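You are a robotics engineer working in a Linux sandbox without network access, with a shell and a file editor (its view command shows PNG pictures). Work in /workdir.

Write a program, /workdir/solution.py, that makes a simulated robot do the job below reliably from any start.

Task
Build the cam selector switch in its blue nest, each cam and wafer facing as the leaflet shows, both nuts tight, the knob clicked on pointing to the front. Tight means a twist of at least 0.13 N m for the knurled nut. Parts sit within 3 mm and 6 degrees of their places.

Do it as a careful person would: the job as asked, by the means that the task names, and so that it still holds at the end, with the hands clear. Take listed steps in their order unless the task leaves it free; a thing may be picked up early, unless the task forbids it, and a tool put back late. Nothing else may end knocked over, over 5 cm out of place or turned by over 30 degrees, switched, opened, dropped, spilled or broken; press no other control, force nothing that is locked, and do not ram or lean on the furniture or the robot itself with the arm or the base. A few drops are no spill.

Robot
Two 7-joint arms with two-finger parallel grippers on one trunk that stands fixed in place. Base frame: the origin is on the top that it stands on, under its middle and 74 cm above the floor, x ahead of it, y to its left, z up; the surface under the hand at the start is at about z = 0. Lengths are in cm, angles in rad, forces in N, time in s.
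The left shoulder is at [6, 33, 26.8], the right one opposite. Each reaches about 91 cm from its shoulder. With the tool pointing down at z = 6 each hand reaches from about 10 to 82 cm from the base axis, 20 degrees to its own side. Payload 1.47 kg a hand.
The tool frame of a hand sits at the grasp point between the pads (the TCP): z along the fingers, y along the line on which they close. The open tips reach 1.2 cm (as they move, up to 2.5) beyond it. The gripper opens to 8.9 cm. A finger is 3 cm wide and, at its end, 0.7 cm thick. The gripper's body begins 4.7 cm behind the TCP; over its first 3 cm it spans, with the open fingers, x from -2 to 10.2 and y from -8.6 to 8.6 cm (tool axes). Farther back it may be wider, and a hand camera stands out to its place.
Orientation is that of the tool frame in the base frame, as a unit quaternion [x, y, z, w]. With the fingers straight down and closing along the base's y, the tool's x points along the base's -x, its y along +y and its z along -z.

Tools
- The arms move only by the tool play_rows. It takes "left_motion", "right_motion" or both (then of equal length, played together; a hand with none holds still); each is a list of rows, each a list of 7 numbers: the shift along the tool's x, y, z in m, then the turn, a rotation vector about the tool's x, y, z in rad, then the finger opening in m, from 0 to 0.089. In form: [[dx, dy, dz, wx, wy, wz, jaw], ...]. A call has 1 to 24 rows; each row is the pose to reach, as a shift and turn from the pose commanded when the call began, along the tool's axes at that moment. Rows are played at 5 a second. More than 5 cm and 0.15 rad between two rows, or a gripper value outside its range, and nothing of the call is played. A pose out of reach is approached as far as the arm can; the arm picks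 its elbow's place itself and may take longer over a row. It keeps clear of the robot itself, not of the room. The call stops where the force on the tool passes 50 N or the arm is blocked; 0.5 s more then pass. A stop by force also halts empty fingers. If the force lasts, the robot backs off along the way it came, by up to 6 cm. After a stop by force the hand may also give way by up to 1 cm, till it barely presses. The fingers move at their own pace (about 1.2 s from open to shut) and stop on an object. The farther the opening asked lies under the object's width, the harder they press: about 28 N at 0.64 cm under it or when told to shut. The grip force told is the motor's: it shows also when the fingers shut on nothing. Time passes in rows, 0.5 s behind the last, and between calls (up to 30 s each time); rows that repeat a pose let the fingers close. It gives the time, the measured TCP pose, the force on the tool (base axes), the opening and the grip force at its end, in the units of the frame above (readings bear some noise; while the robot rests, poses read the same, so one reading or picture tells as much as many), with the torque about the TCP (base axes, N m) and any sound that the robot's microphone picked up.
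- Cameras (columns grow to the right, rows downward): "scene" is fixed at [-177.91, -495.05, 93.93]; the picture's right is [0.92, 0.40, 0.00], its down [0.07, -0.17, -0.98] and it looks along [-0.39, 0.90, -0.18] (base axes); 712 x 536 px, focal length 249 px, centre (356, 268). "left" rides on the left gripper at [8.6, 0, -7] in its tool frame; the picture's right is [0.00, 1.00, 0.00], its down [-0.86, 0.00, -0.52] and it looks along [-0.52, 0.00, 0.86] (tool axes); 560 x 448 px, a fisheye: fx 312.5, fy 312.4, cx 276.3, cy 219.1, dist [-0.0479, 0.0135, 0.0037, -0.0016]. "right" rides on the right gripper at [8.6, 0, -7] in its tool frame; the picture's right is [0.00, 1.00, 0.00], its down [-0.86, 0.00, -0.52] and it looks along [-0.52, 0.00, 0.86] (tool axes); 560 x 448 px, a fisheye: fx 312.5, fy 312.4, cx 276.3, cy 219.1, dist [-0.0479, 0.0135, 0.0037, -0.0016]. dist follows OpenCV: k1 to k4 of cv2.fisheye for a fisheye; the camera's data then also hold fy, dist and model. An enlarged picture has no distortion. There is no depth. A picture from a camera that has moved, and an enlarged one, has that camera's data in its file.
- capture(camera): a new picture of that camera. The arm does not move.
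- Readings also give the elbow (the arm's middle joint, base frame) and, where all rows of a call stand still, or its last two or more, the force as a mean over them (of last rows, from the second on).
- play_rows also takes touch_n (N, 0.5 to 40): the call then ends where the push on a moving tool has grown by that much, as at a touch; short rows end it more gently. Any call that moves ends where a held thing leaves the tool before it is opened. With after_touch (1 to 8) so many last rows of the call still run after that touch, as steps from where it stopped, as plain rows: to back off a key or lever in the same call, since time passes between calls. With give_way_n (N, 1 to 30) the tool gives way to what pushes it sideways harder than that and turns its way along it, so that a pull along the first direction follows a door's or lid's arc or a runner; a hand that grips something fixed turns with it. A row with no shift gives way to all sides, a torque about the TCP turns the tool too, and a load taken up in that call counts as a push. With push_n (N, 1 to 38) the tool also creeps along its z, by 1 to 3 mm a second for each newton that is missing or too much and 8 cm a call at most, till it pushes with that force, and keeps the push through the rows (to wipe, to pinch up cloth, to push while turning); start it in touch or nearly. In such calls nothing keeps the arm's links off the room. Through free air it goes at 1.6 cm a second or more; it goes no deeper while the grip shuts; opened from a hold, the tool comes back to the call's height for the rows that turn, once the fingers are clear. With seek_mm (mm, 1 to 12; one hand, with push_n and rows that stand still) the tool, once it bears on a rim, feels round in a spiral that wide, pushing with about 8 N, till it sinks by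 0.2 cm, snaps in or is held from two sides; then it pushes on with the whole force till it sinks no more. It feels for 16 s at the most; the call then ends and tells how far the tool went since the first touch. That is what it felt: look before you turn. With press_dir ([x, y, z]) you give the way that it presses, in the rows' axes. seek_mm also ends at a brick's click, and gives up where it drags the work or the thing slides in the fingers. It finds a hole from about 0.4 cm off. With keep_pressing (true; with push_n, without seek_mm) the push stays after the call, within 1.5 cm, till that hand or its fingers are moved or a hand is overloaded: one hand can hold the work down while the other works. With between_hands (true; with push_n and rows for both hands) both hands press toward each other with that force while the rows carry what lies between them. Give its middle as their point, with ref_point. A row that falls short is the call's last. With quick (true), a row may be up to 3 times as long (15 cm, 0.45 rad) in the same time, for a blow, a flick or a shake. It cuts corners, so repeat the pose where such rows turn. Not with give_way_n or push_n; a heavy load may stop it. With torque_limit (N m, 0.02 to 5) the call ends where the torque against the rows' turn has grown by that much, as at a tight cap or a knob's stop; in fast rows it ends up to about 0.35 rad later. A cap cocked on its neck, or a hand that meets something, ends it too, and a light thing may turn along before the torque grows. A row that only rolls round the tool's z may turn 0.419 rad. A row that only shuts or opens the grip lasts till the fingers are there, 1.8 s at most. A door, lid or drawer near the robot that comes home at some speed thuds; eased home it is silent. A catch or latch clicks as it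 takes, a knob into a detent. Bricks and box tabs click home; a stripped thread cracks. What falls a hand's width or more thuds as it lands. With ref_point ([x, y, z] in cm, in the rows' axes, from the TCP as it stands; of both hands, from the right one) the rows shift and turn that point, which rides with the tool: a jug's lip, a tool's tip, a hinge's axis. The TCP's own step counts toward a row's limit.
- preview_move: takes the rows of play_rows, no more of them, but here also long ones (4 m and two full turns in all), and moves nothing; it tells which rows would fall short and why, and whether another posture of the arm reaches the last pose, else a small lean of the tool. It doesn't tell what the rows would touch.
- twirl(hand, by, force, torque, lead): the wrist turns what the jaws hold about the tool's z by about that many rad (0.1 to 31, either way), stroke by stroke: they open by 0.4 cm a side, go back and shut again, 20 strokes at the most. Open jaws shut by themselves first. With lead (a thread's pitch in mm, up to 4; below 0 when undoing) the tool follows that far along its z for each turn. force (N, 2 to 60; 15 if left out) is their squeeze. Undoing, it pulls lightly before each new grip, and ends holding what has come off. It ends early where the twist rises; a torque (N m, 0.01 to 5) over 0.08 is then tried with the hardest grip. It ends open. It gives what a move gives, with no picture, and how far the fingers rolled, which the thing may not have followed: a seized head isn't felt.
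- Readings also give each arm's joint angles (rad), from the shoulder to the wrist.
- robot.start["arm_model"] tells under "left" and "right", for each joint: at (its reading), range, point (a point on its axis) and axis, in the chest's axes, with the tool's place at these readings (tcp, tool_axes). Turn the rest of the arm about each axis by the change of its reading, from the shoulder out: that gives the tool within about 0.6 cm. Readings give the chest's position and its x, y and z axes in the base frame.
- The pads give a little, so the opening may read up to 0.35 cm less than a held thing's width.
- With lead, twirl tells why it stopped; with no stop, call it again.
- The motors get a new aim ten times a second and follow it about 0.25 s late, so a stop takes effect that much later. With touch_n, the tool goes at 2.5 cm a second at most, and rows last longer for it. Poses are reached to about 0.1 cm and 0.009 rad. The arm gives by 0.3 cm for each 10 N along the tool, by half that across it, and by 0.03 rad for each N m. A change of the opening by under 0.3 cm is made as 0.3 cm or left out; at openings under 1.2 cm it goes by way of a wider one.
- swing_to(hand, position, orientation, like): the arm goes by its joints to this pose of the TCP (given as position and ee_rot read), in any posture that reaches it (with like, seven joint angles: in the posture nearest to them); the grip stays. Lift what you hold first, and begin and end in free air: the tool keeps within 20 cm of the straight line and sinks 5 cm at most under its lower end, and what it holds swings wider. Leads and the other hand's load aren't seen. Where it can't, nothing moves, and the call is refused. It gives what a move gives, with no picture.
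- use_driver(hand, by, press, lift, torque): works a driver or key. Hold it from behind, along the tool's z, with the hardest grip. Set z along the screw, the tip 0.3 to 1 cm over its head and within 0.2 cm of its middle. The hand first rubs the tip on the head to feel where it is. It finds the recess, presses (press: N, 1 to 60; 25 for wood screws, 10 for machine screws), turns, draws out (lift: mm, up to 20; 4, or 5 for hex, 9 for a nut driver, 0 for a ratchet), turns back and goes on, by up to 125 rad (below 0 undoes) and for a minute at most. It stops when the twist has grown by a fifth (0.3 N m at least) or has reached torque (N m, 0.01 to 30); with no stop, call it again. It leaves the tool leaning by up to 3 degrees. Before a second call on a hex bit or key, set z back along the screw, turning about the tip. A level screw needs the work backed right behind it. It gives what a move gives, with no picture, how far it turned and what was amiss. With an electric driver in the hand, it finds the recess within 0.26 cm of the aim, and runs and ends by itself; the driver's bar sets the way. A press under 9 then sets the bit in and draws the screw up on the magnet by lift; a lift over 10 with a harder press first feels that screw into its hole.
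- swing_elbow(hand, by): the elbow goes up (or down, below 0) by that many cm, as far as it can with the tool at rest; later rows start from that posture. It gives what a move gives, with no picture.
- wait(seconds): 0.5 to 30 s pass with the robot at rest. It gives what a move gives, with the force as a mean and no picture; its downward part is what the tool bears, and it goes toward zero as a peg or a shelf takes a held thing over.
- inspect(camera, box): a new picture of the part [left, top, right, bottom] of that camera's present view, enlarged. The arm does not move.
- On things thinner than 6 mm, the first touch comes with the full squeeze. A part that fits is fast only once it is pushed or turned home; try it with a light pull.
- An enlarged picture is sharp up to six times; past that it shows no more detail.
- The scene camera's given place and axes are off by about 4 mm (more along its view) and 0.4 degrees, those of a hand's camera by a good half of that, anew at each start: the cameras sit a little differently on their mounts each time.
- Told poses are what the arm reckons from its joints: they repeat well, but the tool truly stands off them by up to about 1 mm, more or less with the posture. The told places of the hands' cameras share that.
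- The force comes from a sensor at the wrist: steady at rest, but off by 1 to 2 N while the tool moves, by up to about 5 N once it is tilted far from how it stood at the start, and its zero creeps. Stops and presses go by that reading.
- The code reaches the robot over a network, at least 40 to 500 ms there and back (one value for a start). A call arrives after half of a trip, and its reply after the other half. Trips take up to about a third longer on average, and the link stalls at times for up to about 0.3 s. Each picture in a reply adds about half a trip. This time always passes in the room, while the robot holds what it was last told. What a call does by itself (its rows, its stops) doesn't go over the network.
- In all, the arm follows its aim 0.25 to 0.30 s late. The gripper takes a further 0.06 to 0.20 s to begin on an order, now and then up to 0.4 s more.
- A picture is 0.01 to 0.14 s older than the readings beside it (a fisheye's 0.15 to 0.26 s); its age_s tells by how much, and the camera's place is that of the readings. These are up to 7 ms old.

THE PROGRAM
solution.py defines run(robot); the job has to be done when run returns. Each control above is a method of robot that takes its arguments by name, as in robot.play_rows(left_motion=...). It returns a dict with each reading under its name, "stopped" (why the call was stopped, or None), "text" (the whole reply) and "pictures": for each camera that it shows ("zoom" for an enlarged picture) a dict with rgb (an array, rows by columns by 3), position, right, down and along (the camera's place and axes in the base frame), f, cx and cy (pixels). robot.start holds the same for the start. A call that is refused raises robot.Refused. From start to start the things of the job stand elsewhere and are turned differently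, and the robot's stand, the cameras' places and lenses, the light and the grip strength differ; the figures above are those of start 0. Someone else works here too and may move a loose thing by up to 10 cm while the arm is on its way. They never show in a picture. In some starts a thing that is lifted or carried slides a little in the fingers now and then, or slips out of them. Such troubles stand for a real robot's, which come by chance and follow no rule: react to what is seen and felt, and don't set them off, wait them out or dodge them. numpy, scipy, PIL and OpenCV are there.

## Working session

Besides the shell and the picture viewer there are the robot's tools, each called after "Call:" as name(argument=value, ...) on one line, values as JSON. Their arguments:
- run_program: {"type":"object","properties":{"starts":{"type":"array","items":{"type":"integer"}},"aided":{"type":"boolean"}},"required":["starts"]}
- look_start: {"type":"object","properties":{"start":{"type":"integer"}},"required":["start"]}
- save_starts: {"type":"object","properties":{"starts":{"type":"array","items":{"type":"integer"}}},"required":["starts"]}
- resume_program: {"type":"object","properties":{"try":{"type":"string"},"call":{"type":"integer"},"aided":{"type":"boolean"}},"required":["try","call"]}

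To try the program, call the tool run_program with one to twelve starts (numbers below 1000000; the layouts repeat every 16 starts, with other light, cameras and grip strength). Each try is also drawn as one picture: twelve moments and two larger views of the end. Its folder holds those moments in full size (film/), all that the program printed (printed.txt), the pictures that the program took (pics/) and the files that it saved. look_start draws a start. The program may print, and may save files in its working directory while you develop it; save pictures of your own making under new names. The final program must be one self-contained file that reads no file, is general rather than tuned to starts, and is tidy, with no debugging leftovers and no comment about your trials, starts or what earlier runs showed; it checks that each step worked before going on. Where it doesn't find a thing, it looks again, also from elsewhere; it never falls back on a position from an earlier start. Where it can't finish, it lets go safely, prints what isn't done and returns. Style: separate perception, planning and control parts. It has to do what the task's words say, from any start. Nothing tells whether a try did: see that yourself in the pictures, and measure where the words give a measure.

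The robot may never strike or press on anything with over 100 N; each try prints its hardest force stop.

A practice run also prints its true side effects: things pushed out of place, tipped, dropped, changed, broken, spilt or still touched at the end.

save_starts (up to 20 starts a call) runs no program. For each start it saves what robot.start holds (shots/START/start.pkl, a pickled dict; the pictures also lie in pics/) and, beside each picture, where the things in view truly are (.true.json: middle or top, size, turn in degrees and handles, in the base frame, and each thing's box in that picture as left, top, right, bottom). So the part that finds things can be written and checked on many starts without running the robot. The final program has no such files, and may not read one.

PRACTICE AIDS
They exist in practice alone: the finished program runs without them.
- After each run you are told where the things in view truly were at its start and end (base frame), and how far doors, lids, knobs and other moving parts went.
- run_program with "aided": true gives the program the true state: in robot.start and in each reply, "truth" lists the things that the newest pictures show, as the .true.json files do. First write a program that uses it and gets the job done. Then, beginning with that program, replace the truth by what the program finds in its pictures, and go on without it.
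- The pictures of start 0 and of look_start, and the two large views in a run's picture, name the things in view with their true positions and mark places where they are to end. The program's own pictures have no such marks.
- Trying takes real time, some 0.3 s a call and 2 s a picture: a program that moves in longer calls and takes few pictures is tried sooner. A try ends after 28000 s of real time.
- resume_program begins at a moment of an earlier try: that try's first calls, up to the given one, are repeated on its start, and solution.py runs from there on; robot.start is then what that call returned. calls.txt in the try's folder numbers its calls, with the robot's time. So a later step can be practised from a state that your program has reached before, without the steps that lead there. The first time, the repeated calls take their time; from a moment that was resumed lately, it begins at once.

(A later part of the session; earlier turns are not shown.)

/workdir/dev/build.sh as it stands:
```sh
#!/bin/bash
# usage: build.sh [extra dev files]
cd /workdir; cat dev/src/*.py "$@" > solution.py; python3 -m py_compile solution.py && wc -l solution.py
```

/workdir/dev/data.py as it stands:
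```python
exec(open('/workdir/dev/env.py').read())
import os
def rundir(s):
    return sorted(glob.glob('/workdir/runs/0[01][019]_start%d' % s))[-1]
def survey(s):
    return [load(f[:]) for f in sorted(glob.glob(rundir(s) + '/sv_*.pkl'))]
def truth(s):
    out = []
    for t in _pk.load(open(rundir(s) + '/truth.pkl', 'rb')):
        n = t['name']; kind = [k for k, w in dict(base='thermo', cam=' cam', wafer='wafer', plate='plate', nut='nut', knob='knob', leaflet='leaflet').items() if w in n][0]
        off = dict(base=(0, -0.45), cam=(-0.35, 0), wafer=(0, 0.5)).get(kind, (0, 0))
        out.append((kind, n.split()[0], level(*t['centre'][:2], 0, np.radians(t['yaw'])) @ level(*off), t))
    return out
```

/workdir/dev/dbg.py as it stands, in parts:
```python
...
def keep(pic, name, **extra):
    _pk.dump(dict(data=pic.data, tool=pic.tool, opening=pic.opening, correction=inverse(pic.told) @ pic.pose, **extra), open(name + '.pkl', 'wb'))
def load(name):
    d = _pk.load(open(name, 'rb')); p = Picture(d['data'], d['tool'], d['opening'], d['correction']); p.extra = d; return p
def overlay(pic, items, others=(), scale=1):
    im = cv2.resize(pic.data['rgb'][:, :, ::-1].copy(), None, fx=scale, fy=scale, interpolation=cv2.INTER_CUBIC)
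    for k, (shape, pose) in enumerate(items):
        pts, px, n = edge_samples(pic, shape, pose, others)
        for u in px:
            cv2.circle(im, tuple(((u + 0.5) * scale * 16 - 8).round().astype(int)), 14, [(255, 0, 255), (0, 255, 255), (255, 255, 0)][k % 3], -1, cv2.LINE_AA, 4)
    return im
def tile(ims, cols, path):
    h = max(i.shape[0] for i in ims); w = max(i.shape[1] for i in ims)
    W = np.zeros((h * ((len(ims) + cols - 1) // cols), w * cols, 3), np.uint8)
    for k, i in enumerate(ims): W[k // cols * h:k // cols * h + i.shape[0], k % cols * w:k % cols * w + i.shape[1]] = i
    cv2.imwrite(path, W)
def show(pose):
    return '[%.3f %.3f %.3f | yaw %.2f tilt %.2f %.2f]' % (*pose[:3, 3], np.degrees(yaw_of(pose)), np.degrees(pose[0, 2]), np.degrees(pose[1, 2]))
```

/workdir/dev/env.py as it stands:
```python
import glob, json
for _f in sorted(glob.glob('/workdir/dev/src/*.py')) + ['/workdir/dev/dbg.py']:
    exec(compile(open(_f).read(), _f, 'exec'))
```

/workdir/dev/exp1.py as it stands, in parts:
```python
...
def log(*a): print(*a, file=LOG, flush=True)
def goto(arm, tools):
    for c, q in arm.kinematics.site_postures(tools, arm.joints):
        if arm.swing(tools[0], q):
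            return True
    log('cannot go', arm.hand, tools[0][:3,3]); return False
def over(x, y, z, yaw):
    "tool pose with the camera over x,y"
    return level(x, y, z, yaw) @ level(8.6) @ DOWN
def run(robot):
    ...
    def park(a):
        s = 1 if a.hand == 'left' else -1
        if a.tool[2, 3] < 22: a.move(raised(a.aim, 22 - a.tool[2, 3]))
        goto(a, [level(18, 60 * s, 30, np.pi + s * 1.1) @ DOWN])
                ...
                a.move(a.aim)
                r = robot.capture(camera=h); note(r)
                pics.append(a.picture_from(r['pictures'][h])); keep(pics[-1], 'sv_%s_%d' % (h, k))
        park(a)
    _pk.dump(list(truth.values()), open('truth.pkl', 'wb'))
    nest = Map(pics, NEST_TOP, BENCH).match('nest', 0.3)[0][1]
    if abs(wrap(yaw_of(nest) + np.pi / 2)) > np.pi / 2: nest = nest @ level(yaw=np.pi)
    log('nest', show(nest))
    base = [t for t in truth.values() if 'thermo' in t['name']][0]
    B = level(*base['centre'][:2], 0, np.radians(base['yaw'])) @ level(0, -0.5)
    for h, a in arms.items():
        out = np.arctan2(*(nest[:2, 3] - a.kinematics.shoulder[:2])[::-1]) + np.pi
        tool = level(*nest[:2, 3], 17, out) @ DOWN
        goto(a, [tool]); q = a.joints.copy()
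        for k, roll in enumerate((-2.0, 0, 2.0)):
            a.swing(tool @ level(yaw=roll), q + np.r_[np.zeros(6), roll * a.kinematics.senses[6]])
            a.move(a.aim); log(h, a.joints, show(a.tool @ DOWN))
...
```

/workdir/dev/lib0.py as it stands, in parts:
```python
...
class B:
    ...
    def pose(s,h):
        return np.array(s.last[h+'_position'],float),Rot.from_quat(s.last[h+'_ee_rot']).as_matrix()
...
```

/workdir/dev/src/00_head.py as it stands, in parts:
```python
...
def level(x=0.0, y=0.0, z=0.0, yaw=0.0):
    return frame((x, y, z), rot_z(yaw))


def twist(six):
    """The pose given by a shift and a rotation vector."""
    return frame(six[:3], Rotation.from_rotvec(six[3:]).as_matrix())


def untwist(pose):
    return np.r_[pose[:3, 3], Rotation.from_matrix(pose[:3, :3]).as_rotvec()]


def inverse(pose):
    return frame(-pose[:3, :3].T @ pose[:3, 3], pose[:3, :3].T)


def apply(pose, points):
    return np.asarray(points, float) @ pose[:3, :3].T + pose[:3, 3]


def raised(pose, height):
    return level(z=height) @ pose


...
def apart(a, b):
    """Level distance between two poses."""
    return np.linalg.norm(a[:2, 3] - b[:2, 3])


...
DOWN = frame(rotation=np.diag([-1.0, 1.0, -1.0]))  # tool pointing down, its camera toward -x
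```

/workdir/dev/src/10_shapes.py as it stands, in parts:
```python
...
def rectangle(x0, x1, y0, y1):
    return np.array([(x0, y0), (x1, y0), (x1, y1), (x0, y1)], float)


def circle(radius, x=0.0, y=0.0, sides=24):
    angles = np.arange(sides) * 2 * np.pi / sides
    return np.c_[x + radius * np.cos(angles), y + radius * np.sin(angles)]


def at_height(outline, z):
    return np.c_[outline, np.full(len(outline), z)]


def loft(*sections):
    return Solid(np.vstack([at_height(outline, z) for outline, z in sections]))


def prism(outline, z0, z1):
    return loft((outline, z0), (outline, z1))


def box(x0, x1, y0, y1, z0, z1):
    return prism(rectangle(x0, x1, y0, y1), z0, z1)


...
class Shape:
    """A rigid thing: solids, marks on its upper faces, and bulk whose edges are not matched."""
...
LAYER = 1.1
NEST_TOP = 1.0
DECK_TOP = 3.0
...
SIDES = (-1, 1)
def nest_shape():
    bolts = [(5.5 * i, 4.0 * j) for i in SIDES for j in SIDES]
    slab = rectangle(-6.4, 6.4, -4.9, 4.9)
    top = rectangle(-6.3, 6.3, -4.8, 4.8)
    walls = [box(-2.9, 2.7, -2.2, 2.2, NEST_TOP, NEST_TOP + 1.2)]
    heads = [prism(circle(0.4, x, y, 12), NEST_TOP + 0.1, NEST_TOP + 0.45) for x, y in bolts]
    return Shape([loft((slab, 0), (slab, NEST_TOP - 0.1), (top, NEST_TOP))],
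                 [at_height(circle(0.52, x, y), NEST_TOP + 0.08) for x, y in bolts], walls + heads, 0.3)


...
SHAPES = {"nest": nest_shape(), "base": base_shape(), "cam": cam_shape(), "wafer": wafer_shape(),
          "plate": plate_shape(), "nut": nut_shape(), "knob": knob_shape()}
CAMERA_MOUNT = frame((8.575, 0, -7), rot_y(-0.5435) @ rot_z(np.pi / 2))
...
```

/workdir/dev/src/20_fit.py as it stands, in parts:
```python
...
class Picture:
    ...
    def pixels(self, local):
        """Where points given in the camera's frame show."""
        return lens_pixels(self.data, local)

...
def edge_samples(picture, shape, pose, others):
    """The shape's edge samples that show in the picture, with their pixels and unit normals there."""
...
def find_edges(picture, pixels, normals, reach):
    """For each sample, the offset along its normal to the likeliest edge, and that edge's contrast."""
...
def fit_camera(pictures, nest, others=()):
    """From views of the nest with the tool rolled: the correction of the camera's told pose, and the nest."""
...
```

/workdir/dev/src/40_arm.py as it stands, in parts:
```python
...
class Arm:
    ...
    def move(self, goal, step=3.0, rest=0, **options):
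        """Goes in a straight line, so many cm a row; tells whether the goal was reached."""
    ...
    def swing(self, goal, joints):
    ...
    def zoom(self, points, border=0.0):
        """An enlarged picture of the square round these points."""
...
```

View /tmp/a.png

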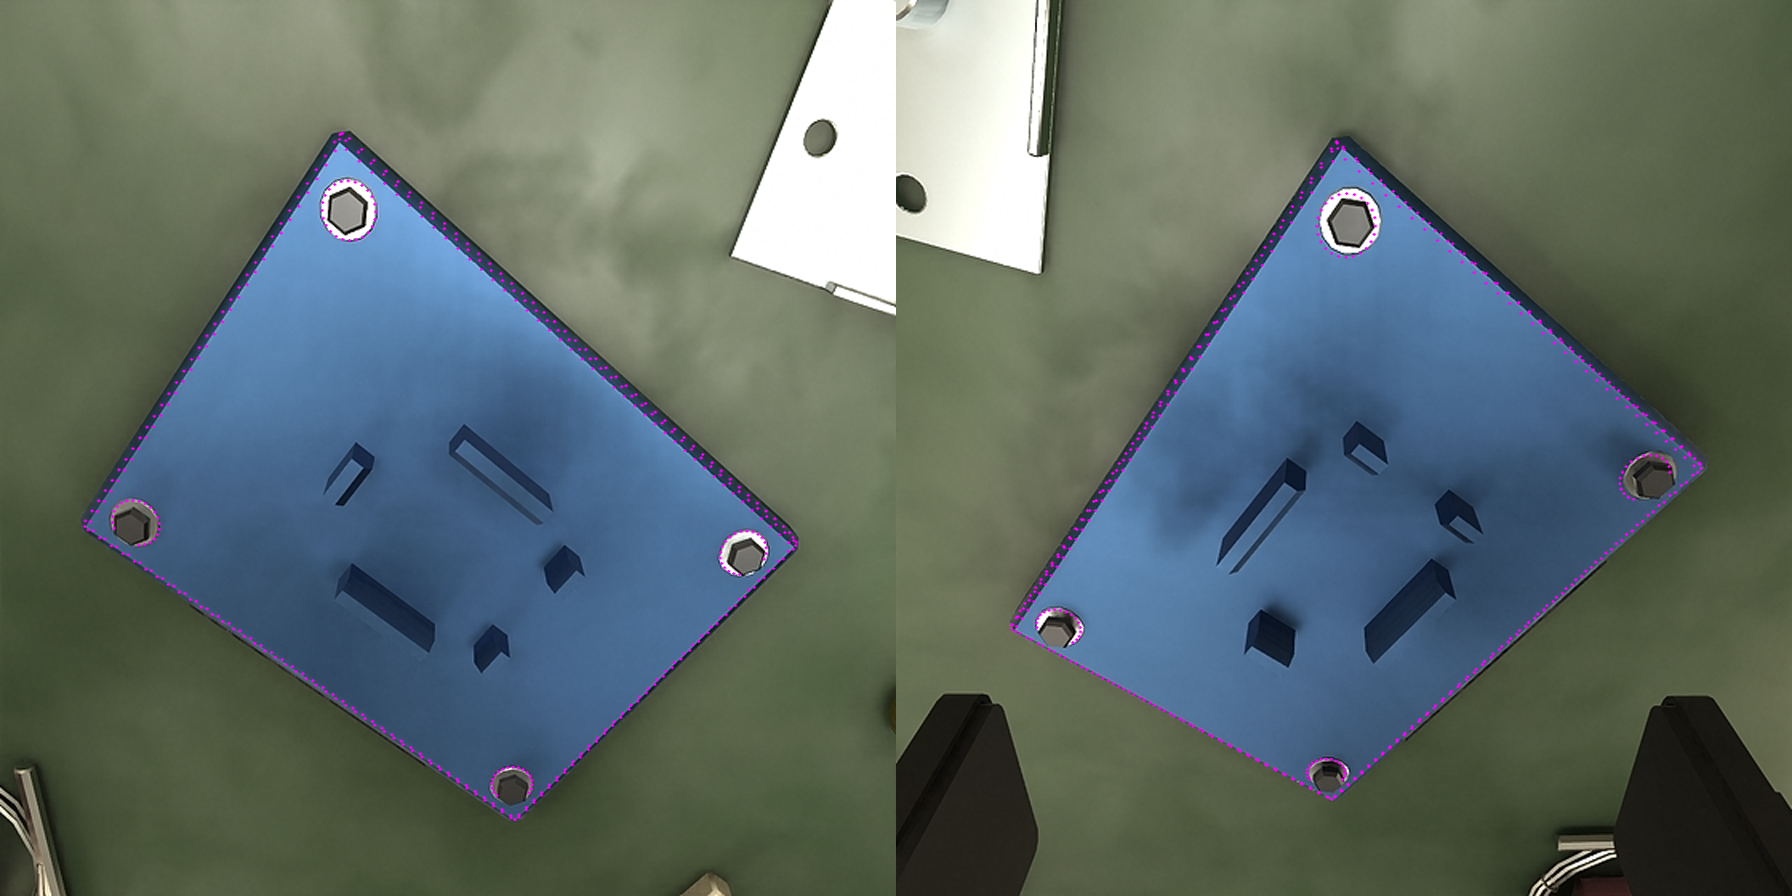

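```bash
cd /workdir; cat > dev/dims.py <<'E'
from scipy.spatial import cKDTree
def refine(factory, params, groups, rounds=6, reach0=0.25, prior=0.3, verbose=True):
    """groups: list of dict(pics, place(values,i)->(camera,pose), spread, others); values are kept in the dict"""
    names = list(params); p = np.array([params[n] for n in names], float); p0 = p.copy()
    for g in groups: g.setdefault('values', np.zeros(len(g['spread'])))
    for r in range(rounds):
        shape = factory(**dict(zip(names, p)))
        dP = []
        for k in range(len(p)):
            s2 = factory(**dict(zip(names, p + 2e-4 * np.eye(len(p))[k])))
            feat = lambda s: np.c_[s.points, 0.01 * np.abs(s.tangents)]
            j = cKDTree(feat(s2)).query(feat(shape))[1]
            d = (s2.points[j] - shape.points) / 2e-4
            d[np.linalg.norm(d, axis=1) > 10] = 0
            dP.append(d)
        dP = np.array(dP); tree = cKDTree(shape.points)
        sys_ = []
        for g in groups:
            spread = np.array(g['spread'], float); free = np.flatnonzero(spread > 0); v = g['values']
            JA, JB, O, W, WD = [], [], [], [], []
            for i, pic in enumerate(g['pics']):
                def px(vv, pts):
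                    c, po = g['place'](vv, i); return pic.pixels(apply(inverse(c) @ po, pts))
                pic.pose, pose = g['place'](v, i)
                pts, pix, nor = edge_samples(pic, shape, pose, g.get('others', ()))
                if len(pts) < 8: continue
                idx = tree.query(pts)[1]
                sc = pic.data['f'] / np.linalg.norm(pose[:3, 3] - pic.pose[:3, 3])
                width = max(4.0, reach0 * sc * 0.6 ** r)
                off, con = find_edges(pic, pix, nor, width)
                JA.append(np.array([((px(v + 1e-4 * np.eye(len(v))[k], pts) - pix) * nor).sum(1) / 1e-4 for k in free]).T)
                JB.append(np.array([((px(v, pts + 1e-4 * dP[k][idx]) - pix) * nor).sum(1) / 1e-4 for k in range(len(p))]).T)
                O.append(off); W.append(np.minimum(con / 8, 1)); WD.append(np.full(len(off), width))
            if JA: sys_.append((g, free, spread, *map(np.concatenate, (JA, JB, O, W, WD))))
        dp = np.zeros(len(p)); da = [np.zeros(len(s[1])) for s in sys_]
        for it in range(6):
            H = np.eye(len(p)) / prior ** 2; b = -(p - p0) / prior ** 2; back = []
            for (g, free, spread, A, B, o, w, wd), a in zip(sys_, da):
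                t = w / (1 + ((o - A @ a - B @ dp) / (wd / 4)) ** 2) ** 1.5 / wd ** 2
                Hi = np.linalg.inv(A.T @ (A * t[:, None]) + np.diag(spread[free] ** -2.0)); C = A.T @ (B * t[:, None])
                ga = A.T @ (t * o) - g['values'][free] / spread[free] ** 2
                H += B.T @ (B * t[:, None]) - C.T @ Hi @ C; b += B.T @ (t * o) - C.T @ Hi @ ga; back.append((Hi, C, ga))
            dp = np.linalg.solve(H, b); da = [Hi @ (ga - C @ dp) for Hi, C, ga in back]
        res = []
        for (g, free, spread, A, B, o, w, wd), a in zip(sys_, da):
            g['values'][free] += a; e = o - A @ a - B @ dp; res.append(np.where(w > 0, np.abs(e), 9)); g['share'] = np.mean(res[-1] < 2.5)
        p += dp; res = np.concatenate(res)
    if verbose: print('share %.2f med %.2f' % ((res < 2.5).mean(), np.median(res)), ' '.join('%s=%.3f(%.3f)' % z for z in zip(names, p, np.sqrt(np.diag(np.linalg.inv(H))))))
    return dict(zip(names, p))
E
cat > /tmp/t.py <<'E'
exec(open('/workdir/dev/data.py').read()); exec(open('/workdir/dev/dims.py').read())
def cal(s): return [load(f) for f in sorted(glob.glob(rundir(s)+'/cal_*'))]
def factory(a,b,c,c2,top,bx,by,wr,wz):
    bolts = [(bx * i, by * j) for i in SIDES for j in SIDES]
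    slab = rectangle(-a, a, -b, b); t = rectangle(-a+c, a-c, -b+c, b-c)
    walls = [box(-2.9, 2.7, -2.2, 2.2, top, top + 1.2)]
    heads = [prism(circle(0.42, x, y, 12), top + 0.1, top + 0.48) for x, y in bolts]
    return Shape([loft((slab, 0.15), (slab, top - c2), (t, top))],
                 [at_height(circle(wr, x, y), top + wz) for x, y in bolts], walls + heads, 0.3)
groups=[]
for s in [1]+list(range(3,16)):
    pics=cal(s); nest=pics[0].extra['guess']
    c,f=fit_camera(pics,nest)
    def place(v,i,pics=pics,f=f): return pics[i].told@twist(v[:6]), f.pose@level(v[6],v[7],0,v[8])
    v=np.r_[untwist(c),0,0,0]; v[:3]-=CAMERA_MOUNT[:3,:3].T@[0,0,0.2]
    groups.append(dict(pics=pics,place=place,spread=[.3]*3+[.01]*3+[1,1,.1],values=v))
P=dict(a=6.45,b=4.95,c=0.15,c2=0.15,top=1.2,bx=5.52,by=4.01,wr=0.55,wz=0.08)
for k in range(2): P=refine(factory,P,groups,rounds=4,reach0=0.15)
for g in groups: print(g['values'][:6],show(g['place'](g['values'],0)[1]),'%.2f'%g['share'])
g=groups[0]
tile([overlay(g['pics'][k],[(factory(**P),g['place'](g['values'],0)[1])],scale=1.6) for k in (0,3)],2,'/tmp/a.png')
E
time python3 /tmp/t.py
```

```text
share 0.97 med 0.28 a=6.494(0.007) b=4.996(0.006) c=0.191(0.003) c2=0.416(0.016) top=1.234(0.051) bx=5.494(0.006) by=3.992(0.005) wr=0.527(0.002) wz=0.052(0.011)
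share 0.97 med 0.28 a=6.494(0.007) b=4.997(0.006) c=0.192(0.003) c2=0.442(0.020) top=1.231(0.051) bx=5.494(0.006) by=3.992(0.005) wr=0.527(0.002) wz=0.051(0.011)
[-0.095  0.128  0.298 -0.008  0.001  0.002] [30.496 -13.028 0.000 | yaw -90.26 tilt 0.00 0.00] 0.99
[-0.083  0.035 -0.004 -0.003 -0.001  0.001] [30.477 -12.997 0.000 | yaw -90.19 tilt 0.00 0.00] 0.98
[-0.031  0.063  0.072  0.002 -0.001 -0.   ] [30.513 -18.001 0.000 | yaw -90.36 tilt 0.00 0.00] 0.89
[-0.064  0.046  0.041  0.002 -0.003 -0.001] [30.458 -3.054 0.000 | yaw -89.80 tilt 0.00 0.00] 0.98
[-0.384 -0.063 -0.204  0.    -0.002  0.003] [25.473 -7.954 0.000 | yaw -90.13 tilt 0.00 0.00] 0.99
[ 0.038 -0.216  0.289 -0.006  0.001  0.001] [30.421 -18.001 0.000 | yaw -89.94 tilt 0.00 0.00] 0.98
[-0.053  0.099  0.025  0.002 -0.001  0.001] [25.459 -18.058 0.000 | yaw -90.30 tilt 0.00 0.00] 0.98
[ 0.077  0.09   0.185  0.001  0.001 -0.   ] [30.525 -2.969 0.000 | yaw -89.77 tilt 0.00 0.00] 0.99
[ 0.16  -0.226 -0.185 -0.004 -0.005 -0.005] [30.505 16.974 0.000 | yaw -89.61 tilt 0.00 0.00] 0.93
[ 0.22  -0.298  0.016 -0.004  0.001 -0.001] [30.532 -12.948 0.000 | yaw -89.83 tilt 0.00 0.00] 0.97
[-0.285  0.016 -0.044  0.001 -0.003  0.001] [30.418 -3.089 0.000 | yaw -90.27 tilt 0.00 0.00] 0.98
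[-0.038 -0.064 -0.226  0.006  0.001  0.001] [30.476 -3.022 0.000 | yaw -90.19 tilt 0.00 0.00] 0.97
[-0.022  0.043 -0.293  0.002  0.003  0.002] [25.484 -8.000 0.000 | yaw -89.90 tilt 0.00 0.00] 0.97
[-0.077  0.002 -0.608  0.     0.002  0.002] [30.404 -3.002 0.000 | yaw -89.82 tilt 0.00 0.00] 0.99
real	0m6.607s
user	0m6.442s
sys	0m0.289s
```

```bash
cd /workdir; python3 - <<'E'
s=open('dev/src/10_shapes.py').read()
s=s.replace("NEST_TOP = 1.0","NEST_TOP = 1.2")
s=s.replace('''    slab = rectangle(-6.4, 6.4, -4.9, 4.9)
    top = rectangle(-6.3, 6.3, -4.8, 4.8)
''','''    slab = rectangle(-6.5, 6.5, -5.0, 5.0)
    top = rectangle(-6.305, 6.305, -4.805, 4.805)
''')
s=s.replace("prism(circle(0.4, x, y, 12), NEST_TOP + 0.1, NEST_TOP + 0.45)","prism(circle(0.42, x, y, 12), NEST_TOP + 0.1, NEST_TOP + 0.48)")
s=s.replace("loft((slab, 0), (slab, NEST_TOP - 0.1), (top, NEST_TOP))","loft((slab, 0.15), (slab, NEST_TOP - 0.2), (top, NEST_TOP))")
s=s.replace("at_height(circle(0.52, x, y), NEST_TOP + 0.08)","at_height(circle(0.528, x, y), NEST_TOP + 0.05)")
open('dev/src/10_shapes.py','w').write(s)
s=open('dev/exp1.py').read()
i=s.index("    base = [t for t")
s=s[:i]+'''    things = []
    for t in truth.values():
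        n = t['name']; kind = [k for k, w in dict(base='thermo', cam=' cam', wafer='wafer', plate='plate', nut='nut', knob='knob', leaflet='leaflet').items() if w in n][0]
        off = dict(base=(0, -0.45), cam=(-0.35, 0), wafer=(0, 0.5)).get(kind, (0, 0))
        if kind != 'leaflet': things.append((kind, level(*t['centre'][:2], 0, np.radians(t['yaw'])) @ level(*off)))
    B = [p for k, p in things if k == 'base'][0]
    for h, a in arms.items():
        out = np.arctan2(*(nest[:2, 3] - a.kinematics.shoulder[:2])[::-1]) + np.pi
        tool = level(*nest[:2, 3], 18, out) @ DOWN
        if not goto(a, [tool, raised(tool, -9)]): continue
        k = 0; cal = []
        for z, rolls in ((0, (0, -1.6, 1.6)), (-9, (1.6, -1.6))):
            a.move(raised(a.aim, z)); q = a.joints.copy(); now = rolls[0]; here = a.aim
            for roll in rolls:
                if roll != now:
                    a.swing(here @ level(yaw=roll - rolls[0]), q + np.r_[np.zeros(6), (roll - rolls[0]) * a.kinematics.senses[6]])
                a.move(a.aim)
                cal.append(a.zoom(apply(nest, SHAPES['nest'].corners), 0.8)); keep(cal[-1], 'cal_%s_%d' % (h, k), guess=nest); k += 1
        a.correction, fit = fit_camera(cal, nest); log(h, untwist(a.correction), show(fit.pose), fit.share)
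        a.move(raised(a.aim, 12))
        done = set()
        for kind, P in sorted(things, key=lambda t: abs(t[1][0, 3] - 30)):
            if kind in done or (P[1, 3] > 0) != (h == 'left') or P[0, 3] > 37: continue
            if kind != 'base' and (apart(P, B) < 16 or np.linalg.norm(P[:2, 3] - a.kinematics.shoulder[:2]) < 20): continue
            done.add(kind)
            out = np.arctan2(*(P[:2, 3] - a.kinematics.shoulder[:2])[::-1]) + np.pi
            z = 13.5 if kind == 'base' else 5.5
            for k, tool in enumerate([over(*P[:2, 3], z + 2, out + 1.4), level(*P[:2, 3], z, out) @ DOWN, level(*P[:2, 3], z + 3, out - 1.5) @ DOWN, level(*P[:2, 3], z, out + 1.5) @ DOWN]):
                if goto(a, [raised(tool, 22 - tool[2, 3]), tool]):
                    a.move(tool, rest=2)
                    keep(a.zoom(apply(P, SHAPES[kind].corners), 0.8), 'part_%s_%d' % (kind, k), guess=P)
                    a.move(raised(tool, 22 - tool[2, 3]), step=4.5)
        park(a)
'''
open('dev/exp3.py','w').write(s)
E
dev/build.sh dev/dbg.py dev/exp3.py
```

```text
788 solution.py
```

Call:
run_program(starts=[16,27,28,29,30], aided=true)

```text
start 16: the program ran to its end; ended at 247 s after 146 calls; force stops 0; side effects: none; picture: runs/012_start16/film.png
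truly, at the start (base frame, cm): oven thermostat middle [14.8, -2.4, 5.1], turned -31.0 degrees; red switch cam middle [31.9, -17.7, 0.5], turned 26.0 degrees; contact wafer middle [15.1, 20.1, 0.5], turned -85.0 degrees; yellow switch cam middle [35.0, -32.6, 0.5], turned -46.0 degrees; contact wafer middle [41.6, 20.5, 0.5], turned -60.0 degrees; blue switch cam middle [19.3, -32.1, 0.5], turned -85.0 degrees; contact wafer middle [25.4, 42.2, 0.5], turned -139.0 degrees; green switch cam middle [30.4, -26.4, 0.5], turned -168.0 degrees; contact wafer middle [44.8, 40.4, 0.5], turned -109.0 degrees; selector front plate middle [29.9, 13.3, 0.7], turned 180.0 degrees; knurled nut middle [21.5, -13.0, 0.6], turned -128.0 degrees; knurled nut middle [44.2, -19.5, 0.6], turned -96.0 degrees; selector knob middle [25.1, -43.4, 1.0], turned 48.0 degrees; selector switch leaflet middle [60.2, -8.8, 13.3], turned -90.0 degrees
truly, at the end (base frame, cm): oven thermostat middle [14.8, -2.4, 5.1], turned -31.0 degrees; red switch cam middle [31.9, -17.7, 0.5], turned 26.0 degrees; contact wafer middle [15.1, 20.1, 0.5], turned -85.0 degrees; yellow switch cam middle [25.5, -35.0, 0.5], turned -50.0 degrees; contact wafer middle [41.6, 20.5, 0.5], turned -60.0 degrees; blue switch cam middle [19.3, -32.1, 0.5], turned -85.0 degrees; contact wafer middle [25.4, 42.2, 0.5], turned -139.0 degrees; green switch cam middle [30.4, -26.4, 0.5], turned -168.0 degrees; contact wafer middle [44.8, 40.4, 0.5], turned -109.0 degrees; selector front plate middle [29.9, 13.3, 0.7], turned 180.0 degrees; knurled nut middle [21.5, -13.0, 0.6], turned -128.0 degrees; knurled nut middle [44.2, -19.5, 0.6], turned -96.0 degrees; selector knob middle [25.1, -43.4, 1.0], turned 48.0 degrees
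DBG refused it found no way there; nothing moved

start 27: the program ran to its end; ended at 255 s after 144 calls; force stops 0; side effects: none; picture: runs/012_start27/film.png
truly, at the start (base frame, cm): oven thermostat middle [21.1, 3.9, 5.1], turned 52.0 degrees; red switch cam middle [19.9, -35.6, 0.5], turned -77.0 degrees; contact wafer middle [21.1, 18.8, 0.5], turned -72.0 degrees; yellow switch cam middle [37.3, -47.8, 0.5], turned -5.0 degrees; contact wafer middle [38.6, 9.5, 0.5], turned -93.0 degrees; blue switch cam middle [32.0, -50.6, 0.5], turned 60.0 degrees; contact wafer middle [21.3, 32.1, 0.5], turned -21.0 degrees; green switch cam middle [27.1, -39.8, 0.5], turned 92.0 degrees; contact wafer middle [33.8, 23.3, 0.5], turned -93.0 degrees; selector front plate middle [14.5, -17.2, 0.7], turned -85.0 degrees; knurled nut middle [34.8, -25.2, 0.6], turned 81.0 degrees; knurled nut middle [39.5, -22.4, 0.6], turned -123.0 degrees; selector knob middle [27.8, -57.3, 1.0], turned 79.0 degrees; selector switch leaflet middle [57.3, -0.9, 13.3], turned -99.0 degrees
truly, at the end (base frame, cm): oven thermostat middle [21.1, 3.9, 5.1], turned 52.0 degrees; red switch cam middle [19.9, -35.6, 0.5], turned -77.0 degrees; contact wafer middle [21.1, 18.8, 0.5], turned -72.0 degrees; yellow switch cam middle [37.3, -47.8, 0.5], turned -5.0 degrees; contact wafer middle [38.6, 9.5, 0.5], turned -93.0 degrees; blue switch cam middle [32.0, -50.6, 0.5], turned 60.0 degrees; contact wafer middle [21.3, 32.1, 0.5], turned -21.0 degrees; green switch cam middle [27.1, -39.8, 0.5], turned 92.0 degrees; contact wafer middle [33.8, 23.3, 0.5], turned -93.0 degrees; selector front plate middle [14.5, -17.2, 0.7], turned -85.0 degrees; knurled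 nut middle [34.8, -25.2, 0.6], turned 81.0 degrees; knurled nut middle [39.5, -22.4, 0.6], turned -123.0 degrees; selector knob middle [27.8, -57.3, 1.0], turned 79.0 degrees

start 28: the program ran to its end; ended at 203 s after 130 calls; force stops 0; side effects: none; picture: runs/012_start28/film.png
truly, at the start (base frame, cm): oven thermostat middle [18.0, -1.3, 5.1], turned 17.0 degrees; red switch cam middle [29.0, -21.6, 0.5], turned -104.0 degrees; contact wafer middle [21.3, 22.2, 0.5], turned -99.0 degrees; yellow switch cam middle [29.2, -39.9, 0.5], turned 19.0 degrees; contact wafer middle [36.3, 16.1, 0.5], turned 40.0 degrees; blue switch cam middle [18.4, -38.6, 0.5], turned -94.0 degrees; contact wafer middle [22.1, 40.1, 0.5], turned 7.0 degrees; green switch cam middle [29.3, -32.6, 0.5], turned -7.0 degrees; contact wafer middle [33.4, 35.0, 0.5], turned -112.0 degrees; selector front plate middle [15.1, -19.1, 0.7], turned 144.0 degrees; knurled nut middle [39.5, -9.5, 0.6], turned -20.0 degrees; knurled nut middle [37.9, -17.0, 0.6], turned -75.0 degrees; selector knob middle [33.4, -46.4, 1.0], turned -115.0 degrees; selector switch leaflet middle [58.1, -10.0, 13.3], turned -96.0 degrees
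truly, at the end (base frame, cm): oven thermostat middle [18.0, -1.3, 5.1], turned 17.0 degrees; red switch cam middle [29.0, -21.6, 0.5], turned -104.0 degrees; contact wafer middle [21.3, 22.2, 0.5], turned -99.0 degrees; yellow switch cam middle [29.2, -39.9, 0.5], turned 19.0 degrees; contact wafer middle [36.3, 16.1, 0.5], turned 40.0 degrees; blue switch cam middle [18.4, -38.6, 0.5], turned -94.0 degrees; contact wafer middle [22.1, 40.1, 0.5], turned 7.0 degrees; green switch cam middle [23.8, -36.4, 0.5], turned -4.0 degrees; contact wafer middle [33.4, 35.0, 0.5], turned -112.0 degrees; selector front plate middle [15.1, -19.1, 0.7], turned 144.0 degrees; knurled nut middle [39.5, -9.5, 0.6], turned -20.0 degrees; knurled nut middle [37.9, -17.0, 0.6], turned -75.0 degrees; selector knob middle [33.4, -46.4, 1.0], turned -115.0 degrees

start 29: the program ran to its end; ended at 227 s after 130 calls; force stops 0; side effects: none; picture: runs/012_start29/film.png
truly, at the start (base frame, cm): oven thermostat middle [31.4, 13.9, 5.1], turned 33.0 degrees; red switch cam middle [19.1, -28.0, 0.5], turned -40.0 degrees; contact wafer middle [10.2, 15.2, 0.5], turned -114.0 degrees; yellow switch cam middle [37.8, -24.8, 0.5], turned -6.0 degrees; contact wafer middle [34.5, 26.0, 0.5], turned -129.0 degrees; blue switch cam middle [16.6, -36.1, 0.5], turned -95.0 degrees; contact wafer middle [24.3, 41.8, 0.5], turned 64.0 degrees; green switch cam middle [31.3, -22.3, 0.5], turned 54.0 degrees; contact wafer middle [39.7, 38.3, 0.5], turned 118.0 degrees; selector front plate middle [18.6, -7.3, 0.7], turned 14.0 degrees; knurled nut middle [37.6, -13.7, 0.6], turned 58.0 degrees; knurled nut middle [42.7, -14.7, 0.6], turned -77.0 degrees; selector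 knob middle [28.5, -44.4, 1.0], turned 122.0 degrees; selector switch leaflet middle [59.7, 2.0, 13.3], turned -86.0 degrees
truly, at the end (base frame, cm): oven thermostat middle [31.4, 13.9, 5.1], turned 33.0 degrees; red switch cam middle [19.1, -28.0, 0.5], turned -40.0 degrees; contact wafer middle [10.2, 15.2, 0.5], turned -114.0 degrees; yellow switch cam middle [37.8, -24.8, 0.5], turned -6.0 degrees; contact wafer middle [34.5, 26.0, 0.5], turned -129.0 degrees; blue switch cam middle [16.6, -36.1, 0.5], turned -95.0 degrees; contact wafer middle [24.3, 41.8, 0.5], turned 64.0 degrees; green switch cam middle [31.3, -22.3, 0.5], turned 54.0 degrees; contact wafer middle [39.7, 38.3, 0.5], turned 118.0 degrees; selector front plate middle [18.6, -7.3, 0.7], turned 14.0 degrees; knurled nut middle [37.6, -13.7, 0.6], turned 58.0 degrees; knurled nut middle [42.7, -14.7, 0.6], turned -77.0 degrees; selector knob middle [28.5, -44.4, 1.0], turned 122.0 degrees

start 30: the program ran to its end; ended at 253 s after 160 calls; force stops 0; side effects: none; picture: runs/012_start30/film.png
truly, at the start (base frame, cm): oven thermostat middle [16.5, 5.5, 5.1], turned -144.0 degrees; red switch cam middle [16.5, -30.0, 0.5], turned -35.0 degrees; contact wafer middle [17.6, 19.8, 0.5], turned -106.0 degrees; yellow switch cam middle [29.6, -39.4, 0.5], turned 73.0 degrees; contact wafer middle [33.7, 15.3, 0.5], turned -87.0 degrees; blue switch cam middle [18.3, -41.6, 0.5], turned -92.0 degrees; contact wafer middle [22.5, 35.9, 0.5], turned -83.0 degrees; green switch cam middle [20.3, -35.9, 0.5], turned 49.0 degrees; contact wafer middle [34.5, 34.3, 0.5], turned -59.0 degrees; selector front plate middle [36.0, -29.0, 0.7], turned -3.0 degrees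; knurled nut middle [38.4, -18.1, 0.6], turned -59.0 degrees; knurled nut middle [24.2, -18.2, 0.6], turned -62.0 degrees; selector knob middle [26.9, -45.6, 1.0], turned 81.0 degrees; selector switch leaflet middle [53.2, -7.8, 13.3], turned -85.0 degrees
truly, at the end (base frame, cm): oven thermostat middle [16.5, 5.5, 5.1], turned -144.0 degrees; red switch cam middle [16.5, -30.0, 0.5], turned -35.0 degrees; contact wafer middle [17.6, 19.8, 0.5], turned -106.0 degrees; yellow switch cam middle [29.6, -39.4, 0.5], turned 73.0 degrees; contact wafer middle [37.3, 21.1, 0.5], turned -87.0 degrees; blue switch cam middle [18.3, -41.6, 0.5], turned -92.0 degrees; contact wafer middle [22.5, 35.9, 0.5], turned -83.0 degrees; green switch cam middle [20.3, -35.9, 0.5], turned 49.0 degrees; contact wafer middle [34.5, 34.3, 0.5], turned -59.0 degrees; selector front plate middle [36.0, -29.0, 0.7], turned -3.0 degrees; knurled nut middle [38.4, -18.1, 0.6], turned -59.0 degrees; knurled nut middle [24.2, -18.2, 0.6], turned -62.0 degrees; selector knob middle [26.9, -45.6, 1.0], turned 81.0 degrees
```

```bash
cd /workdir; cat runs/012*/log.txt | grep -v nest; cat > /tmp/t.py <<'E'
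exec(open('/workdir/dev/data.py').read())
ims=[]
for kind,s in (('cam',27),('wafer',27),('plate',30),('nut',30),('knob',29),('base',29)):
    for f in sorted(glob.glob('runs/012_start%d/part_%s_*'%(s,kind)))[:4]:
        p=load(f); ims.append(cv2.resize(p.data['rgb'][::-1,::-1,::-1],(420,420),interpolation=cv2.INTER_AREA))
tile(ims,4,'/tmp/a.png')
E
python3 /tmp/t.py; ls runs/012*/part*_0.pkl | wc -l
```

```text
left [-0.165 -0.198  0.122 -0.01   0.004  0.007] [30.500 -3.006 0.000 | yaw -89.93 tilt 0.00 0.00] 0.879286694101509
right [ 0.036 -0.023  0.329 -0.002 -0.005 -0.004] [30.412 -3.026 0.000 | yaw -90.06 tilt 0.00 0.00] 0.746046511627907
left [ 0.168  0.103  0.046 -0.005  0.001 -0.002] [30.513 -13.033 0.000 | yaw -89.92 tilt 0.00 0.00] 0.9442883895131086
right [-0.237  0.228 -0.398  0.001  0.001  0.002] [30.531 -13.023 0.000 | yaw -90.23 tilt 0.00 0.00] 0.9653153153153153
left [-0.183 -0.197  0.014  0.003 -0.004 -0.001] [30.513 -3.048 0.000 | yaw -90.02 tilt 0.00 0.00] 0.9606407322654462
right [ 0.216 -0.363  0.415 -0.007  0.003  0.   ] [30.446 -3.073 0.000 | yaw -90.11 tilt 0.00 0.00] 0.8992673992673993
left [ 0.014 -0.031 -0.129  0.005 -0.002 -0.001] [30.483 -3.007 0.000 | yaw -90.10 tilt 0.00 0.00] 0.9696119682094436
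right [ 0.074  0.167 -0.303  0.002 -0.001 -0.   ] [30.503 -3.000 0.000 | yaw -90.10 tilt 0.00 0.00] 0.9675205855443733
left [ 0.245 -0.016  0.36   0.002  0.002 -0.002] [25.569 -8.056 0.000 | yaw -90.02 tilt 0.00 0.00] 0.9530295913574448
right [ 0.021  0.013  0.09  -0.002  0.002 -0.001] [25.489 -8.013 0.000 | yaw -89.88 tilt 0.00 0.00] 0.9730100640439159
24
```

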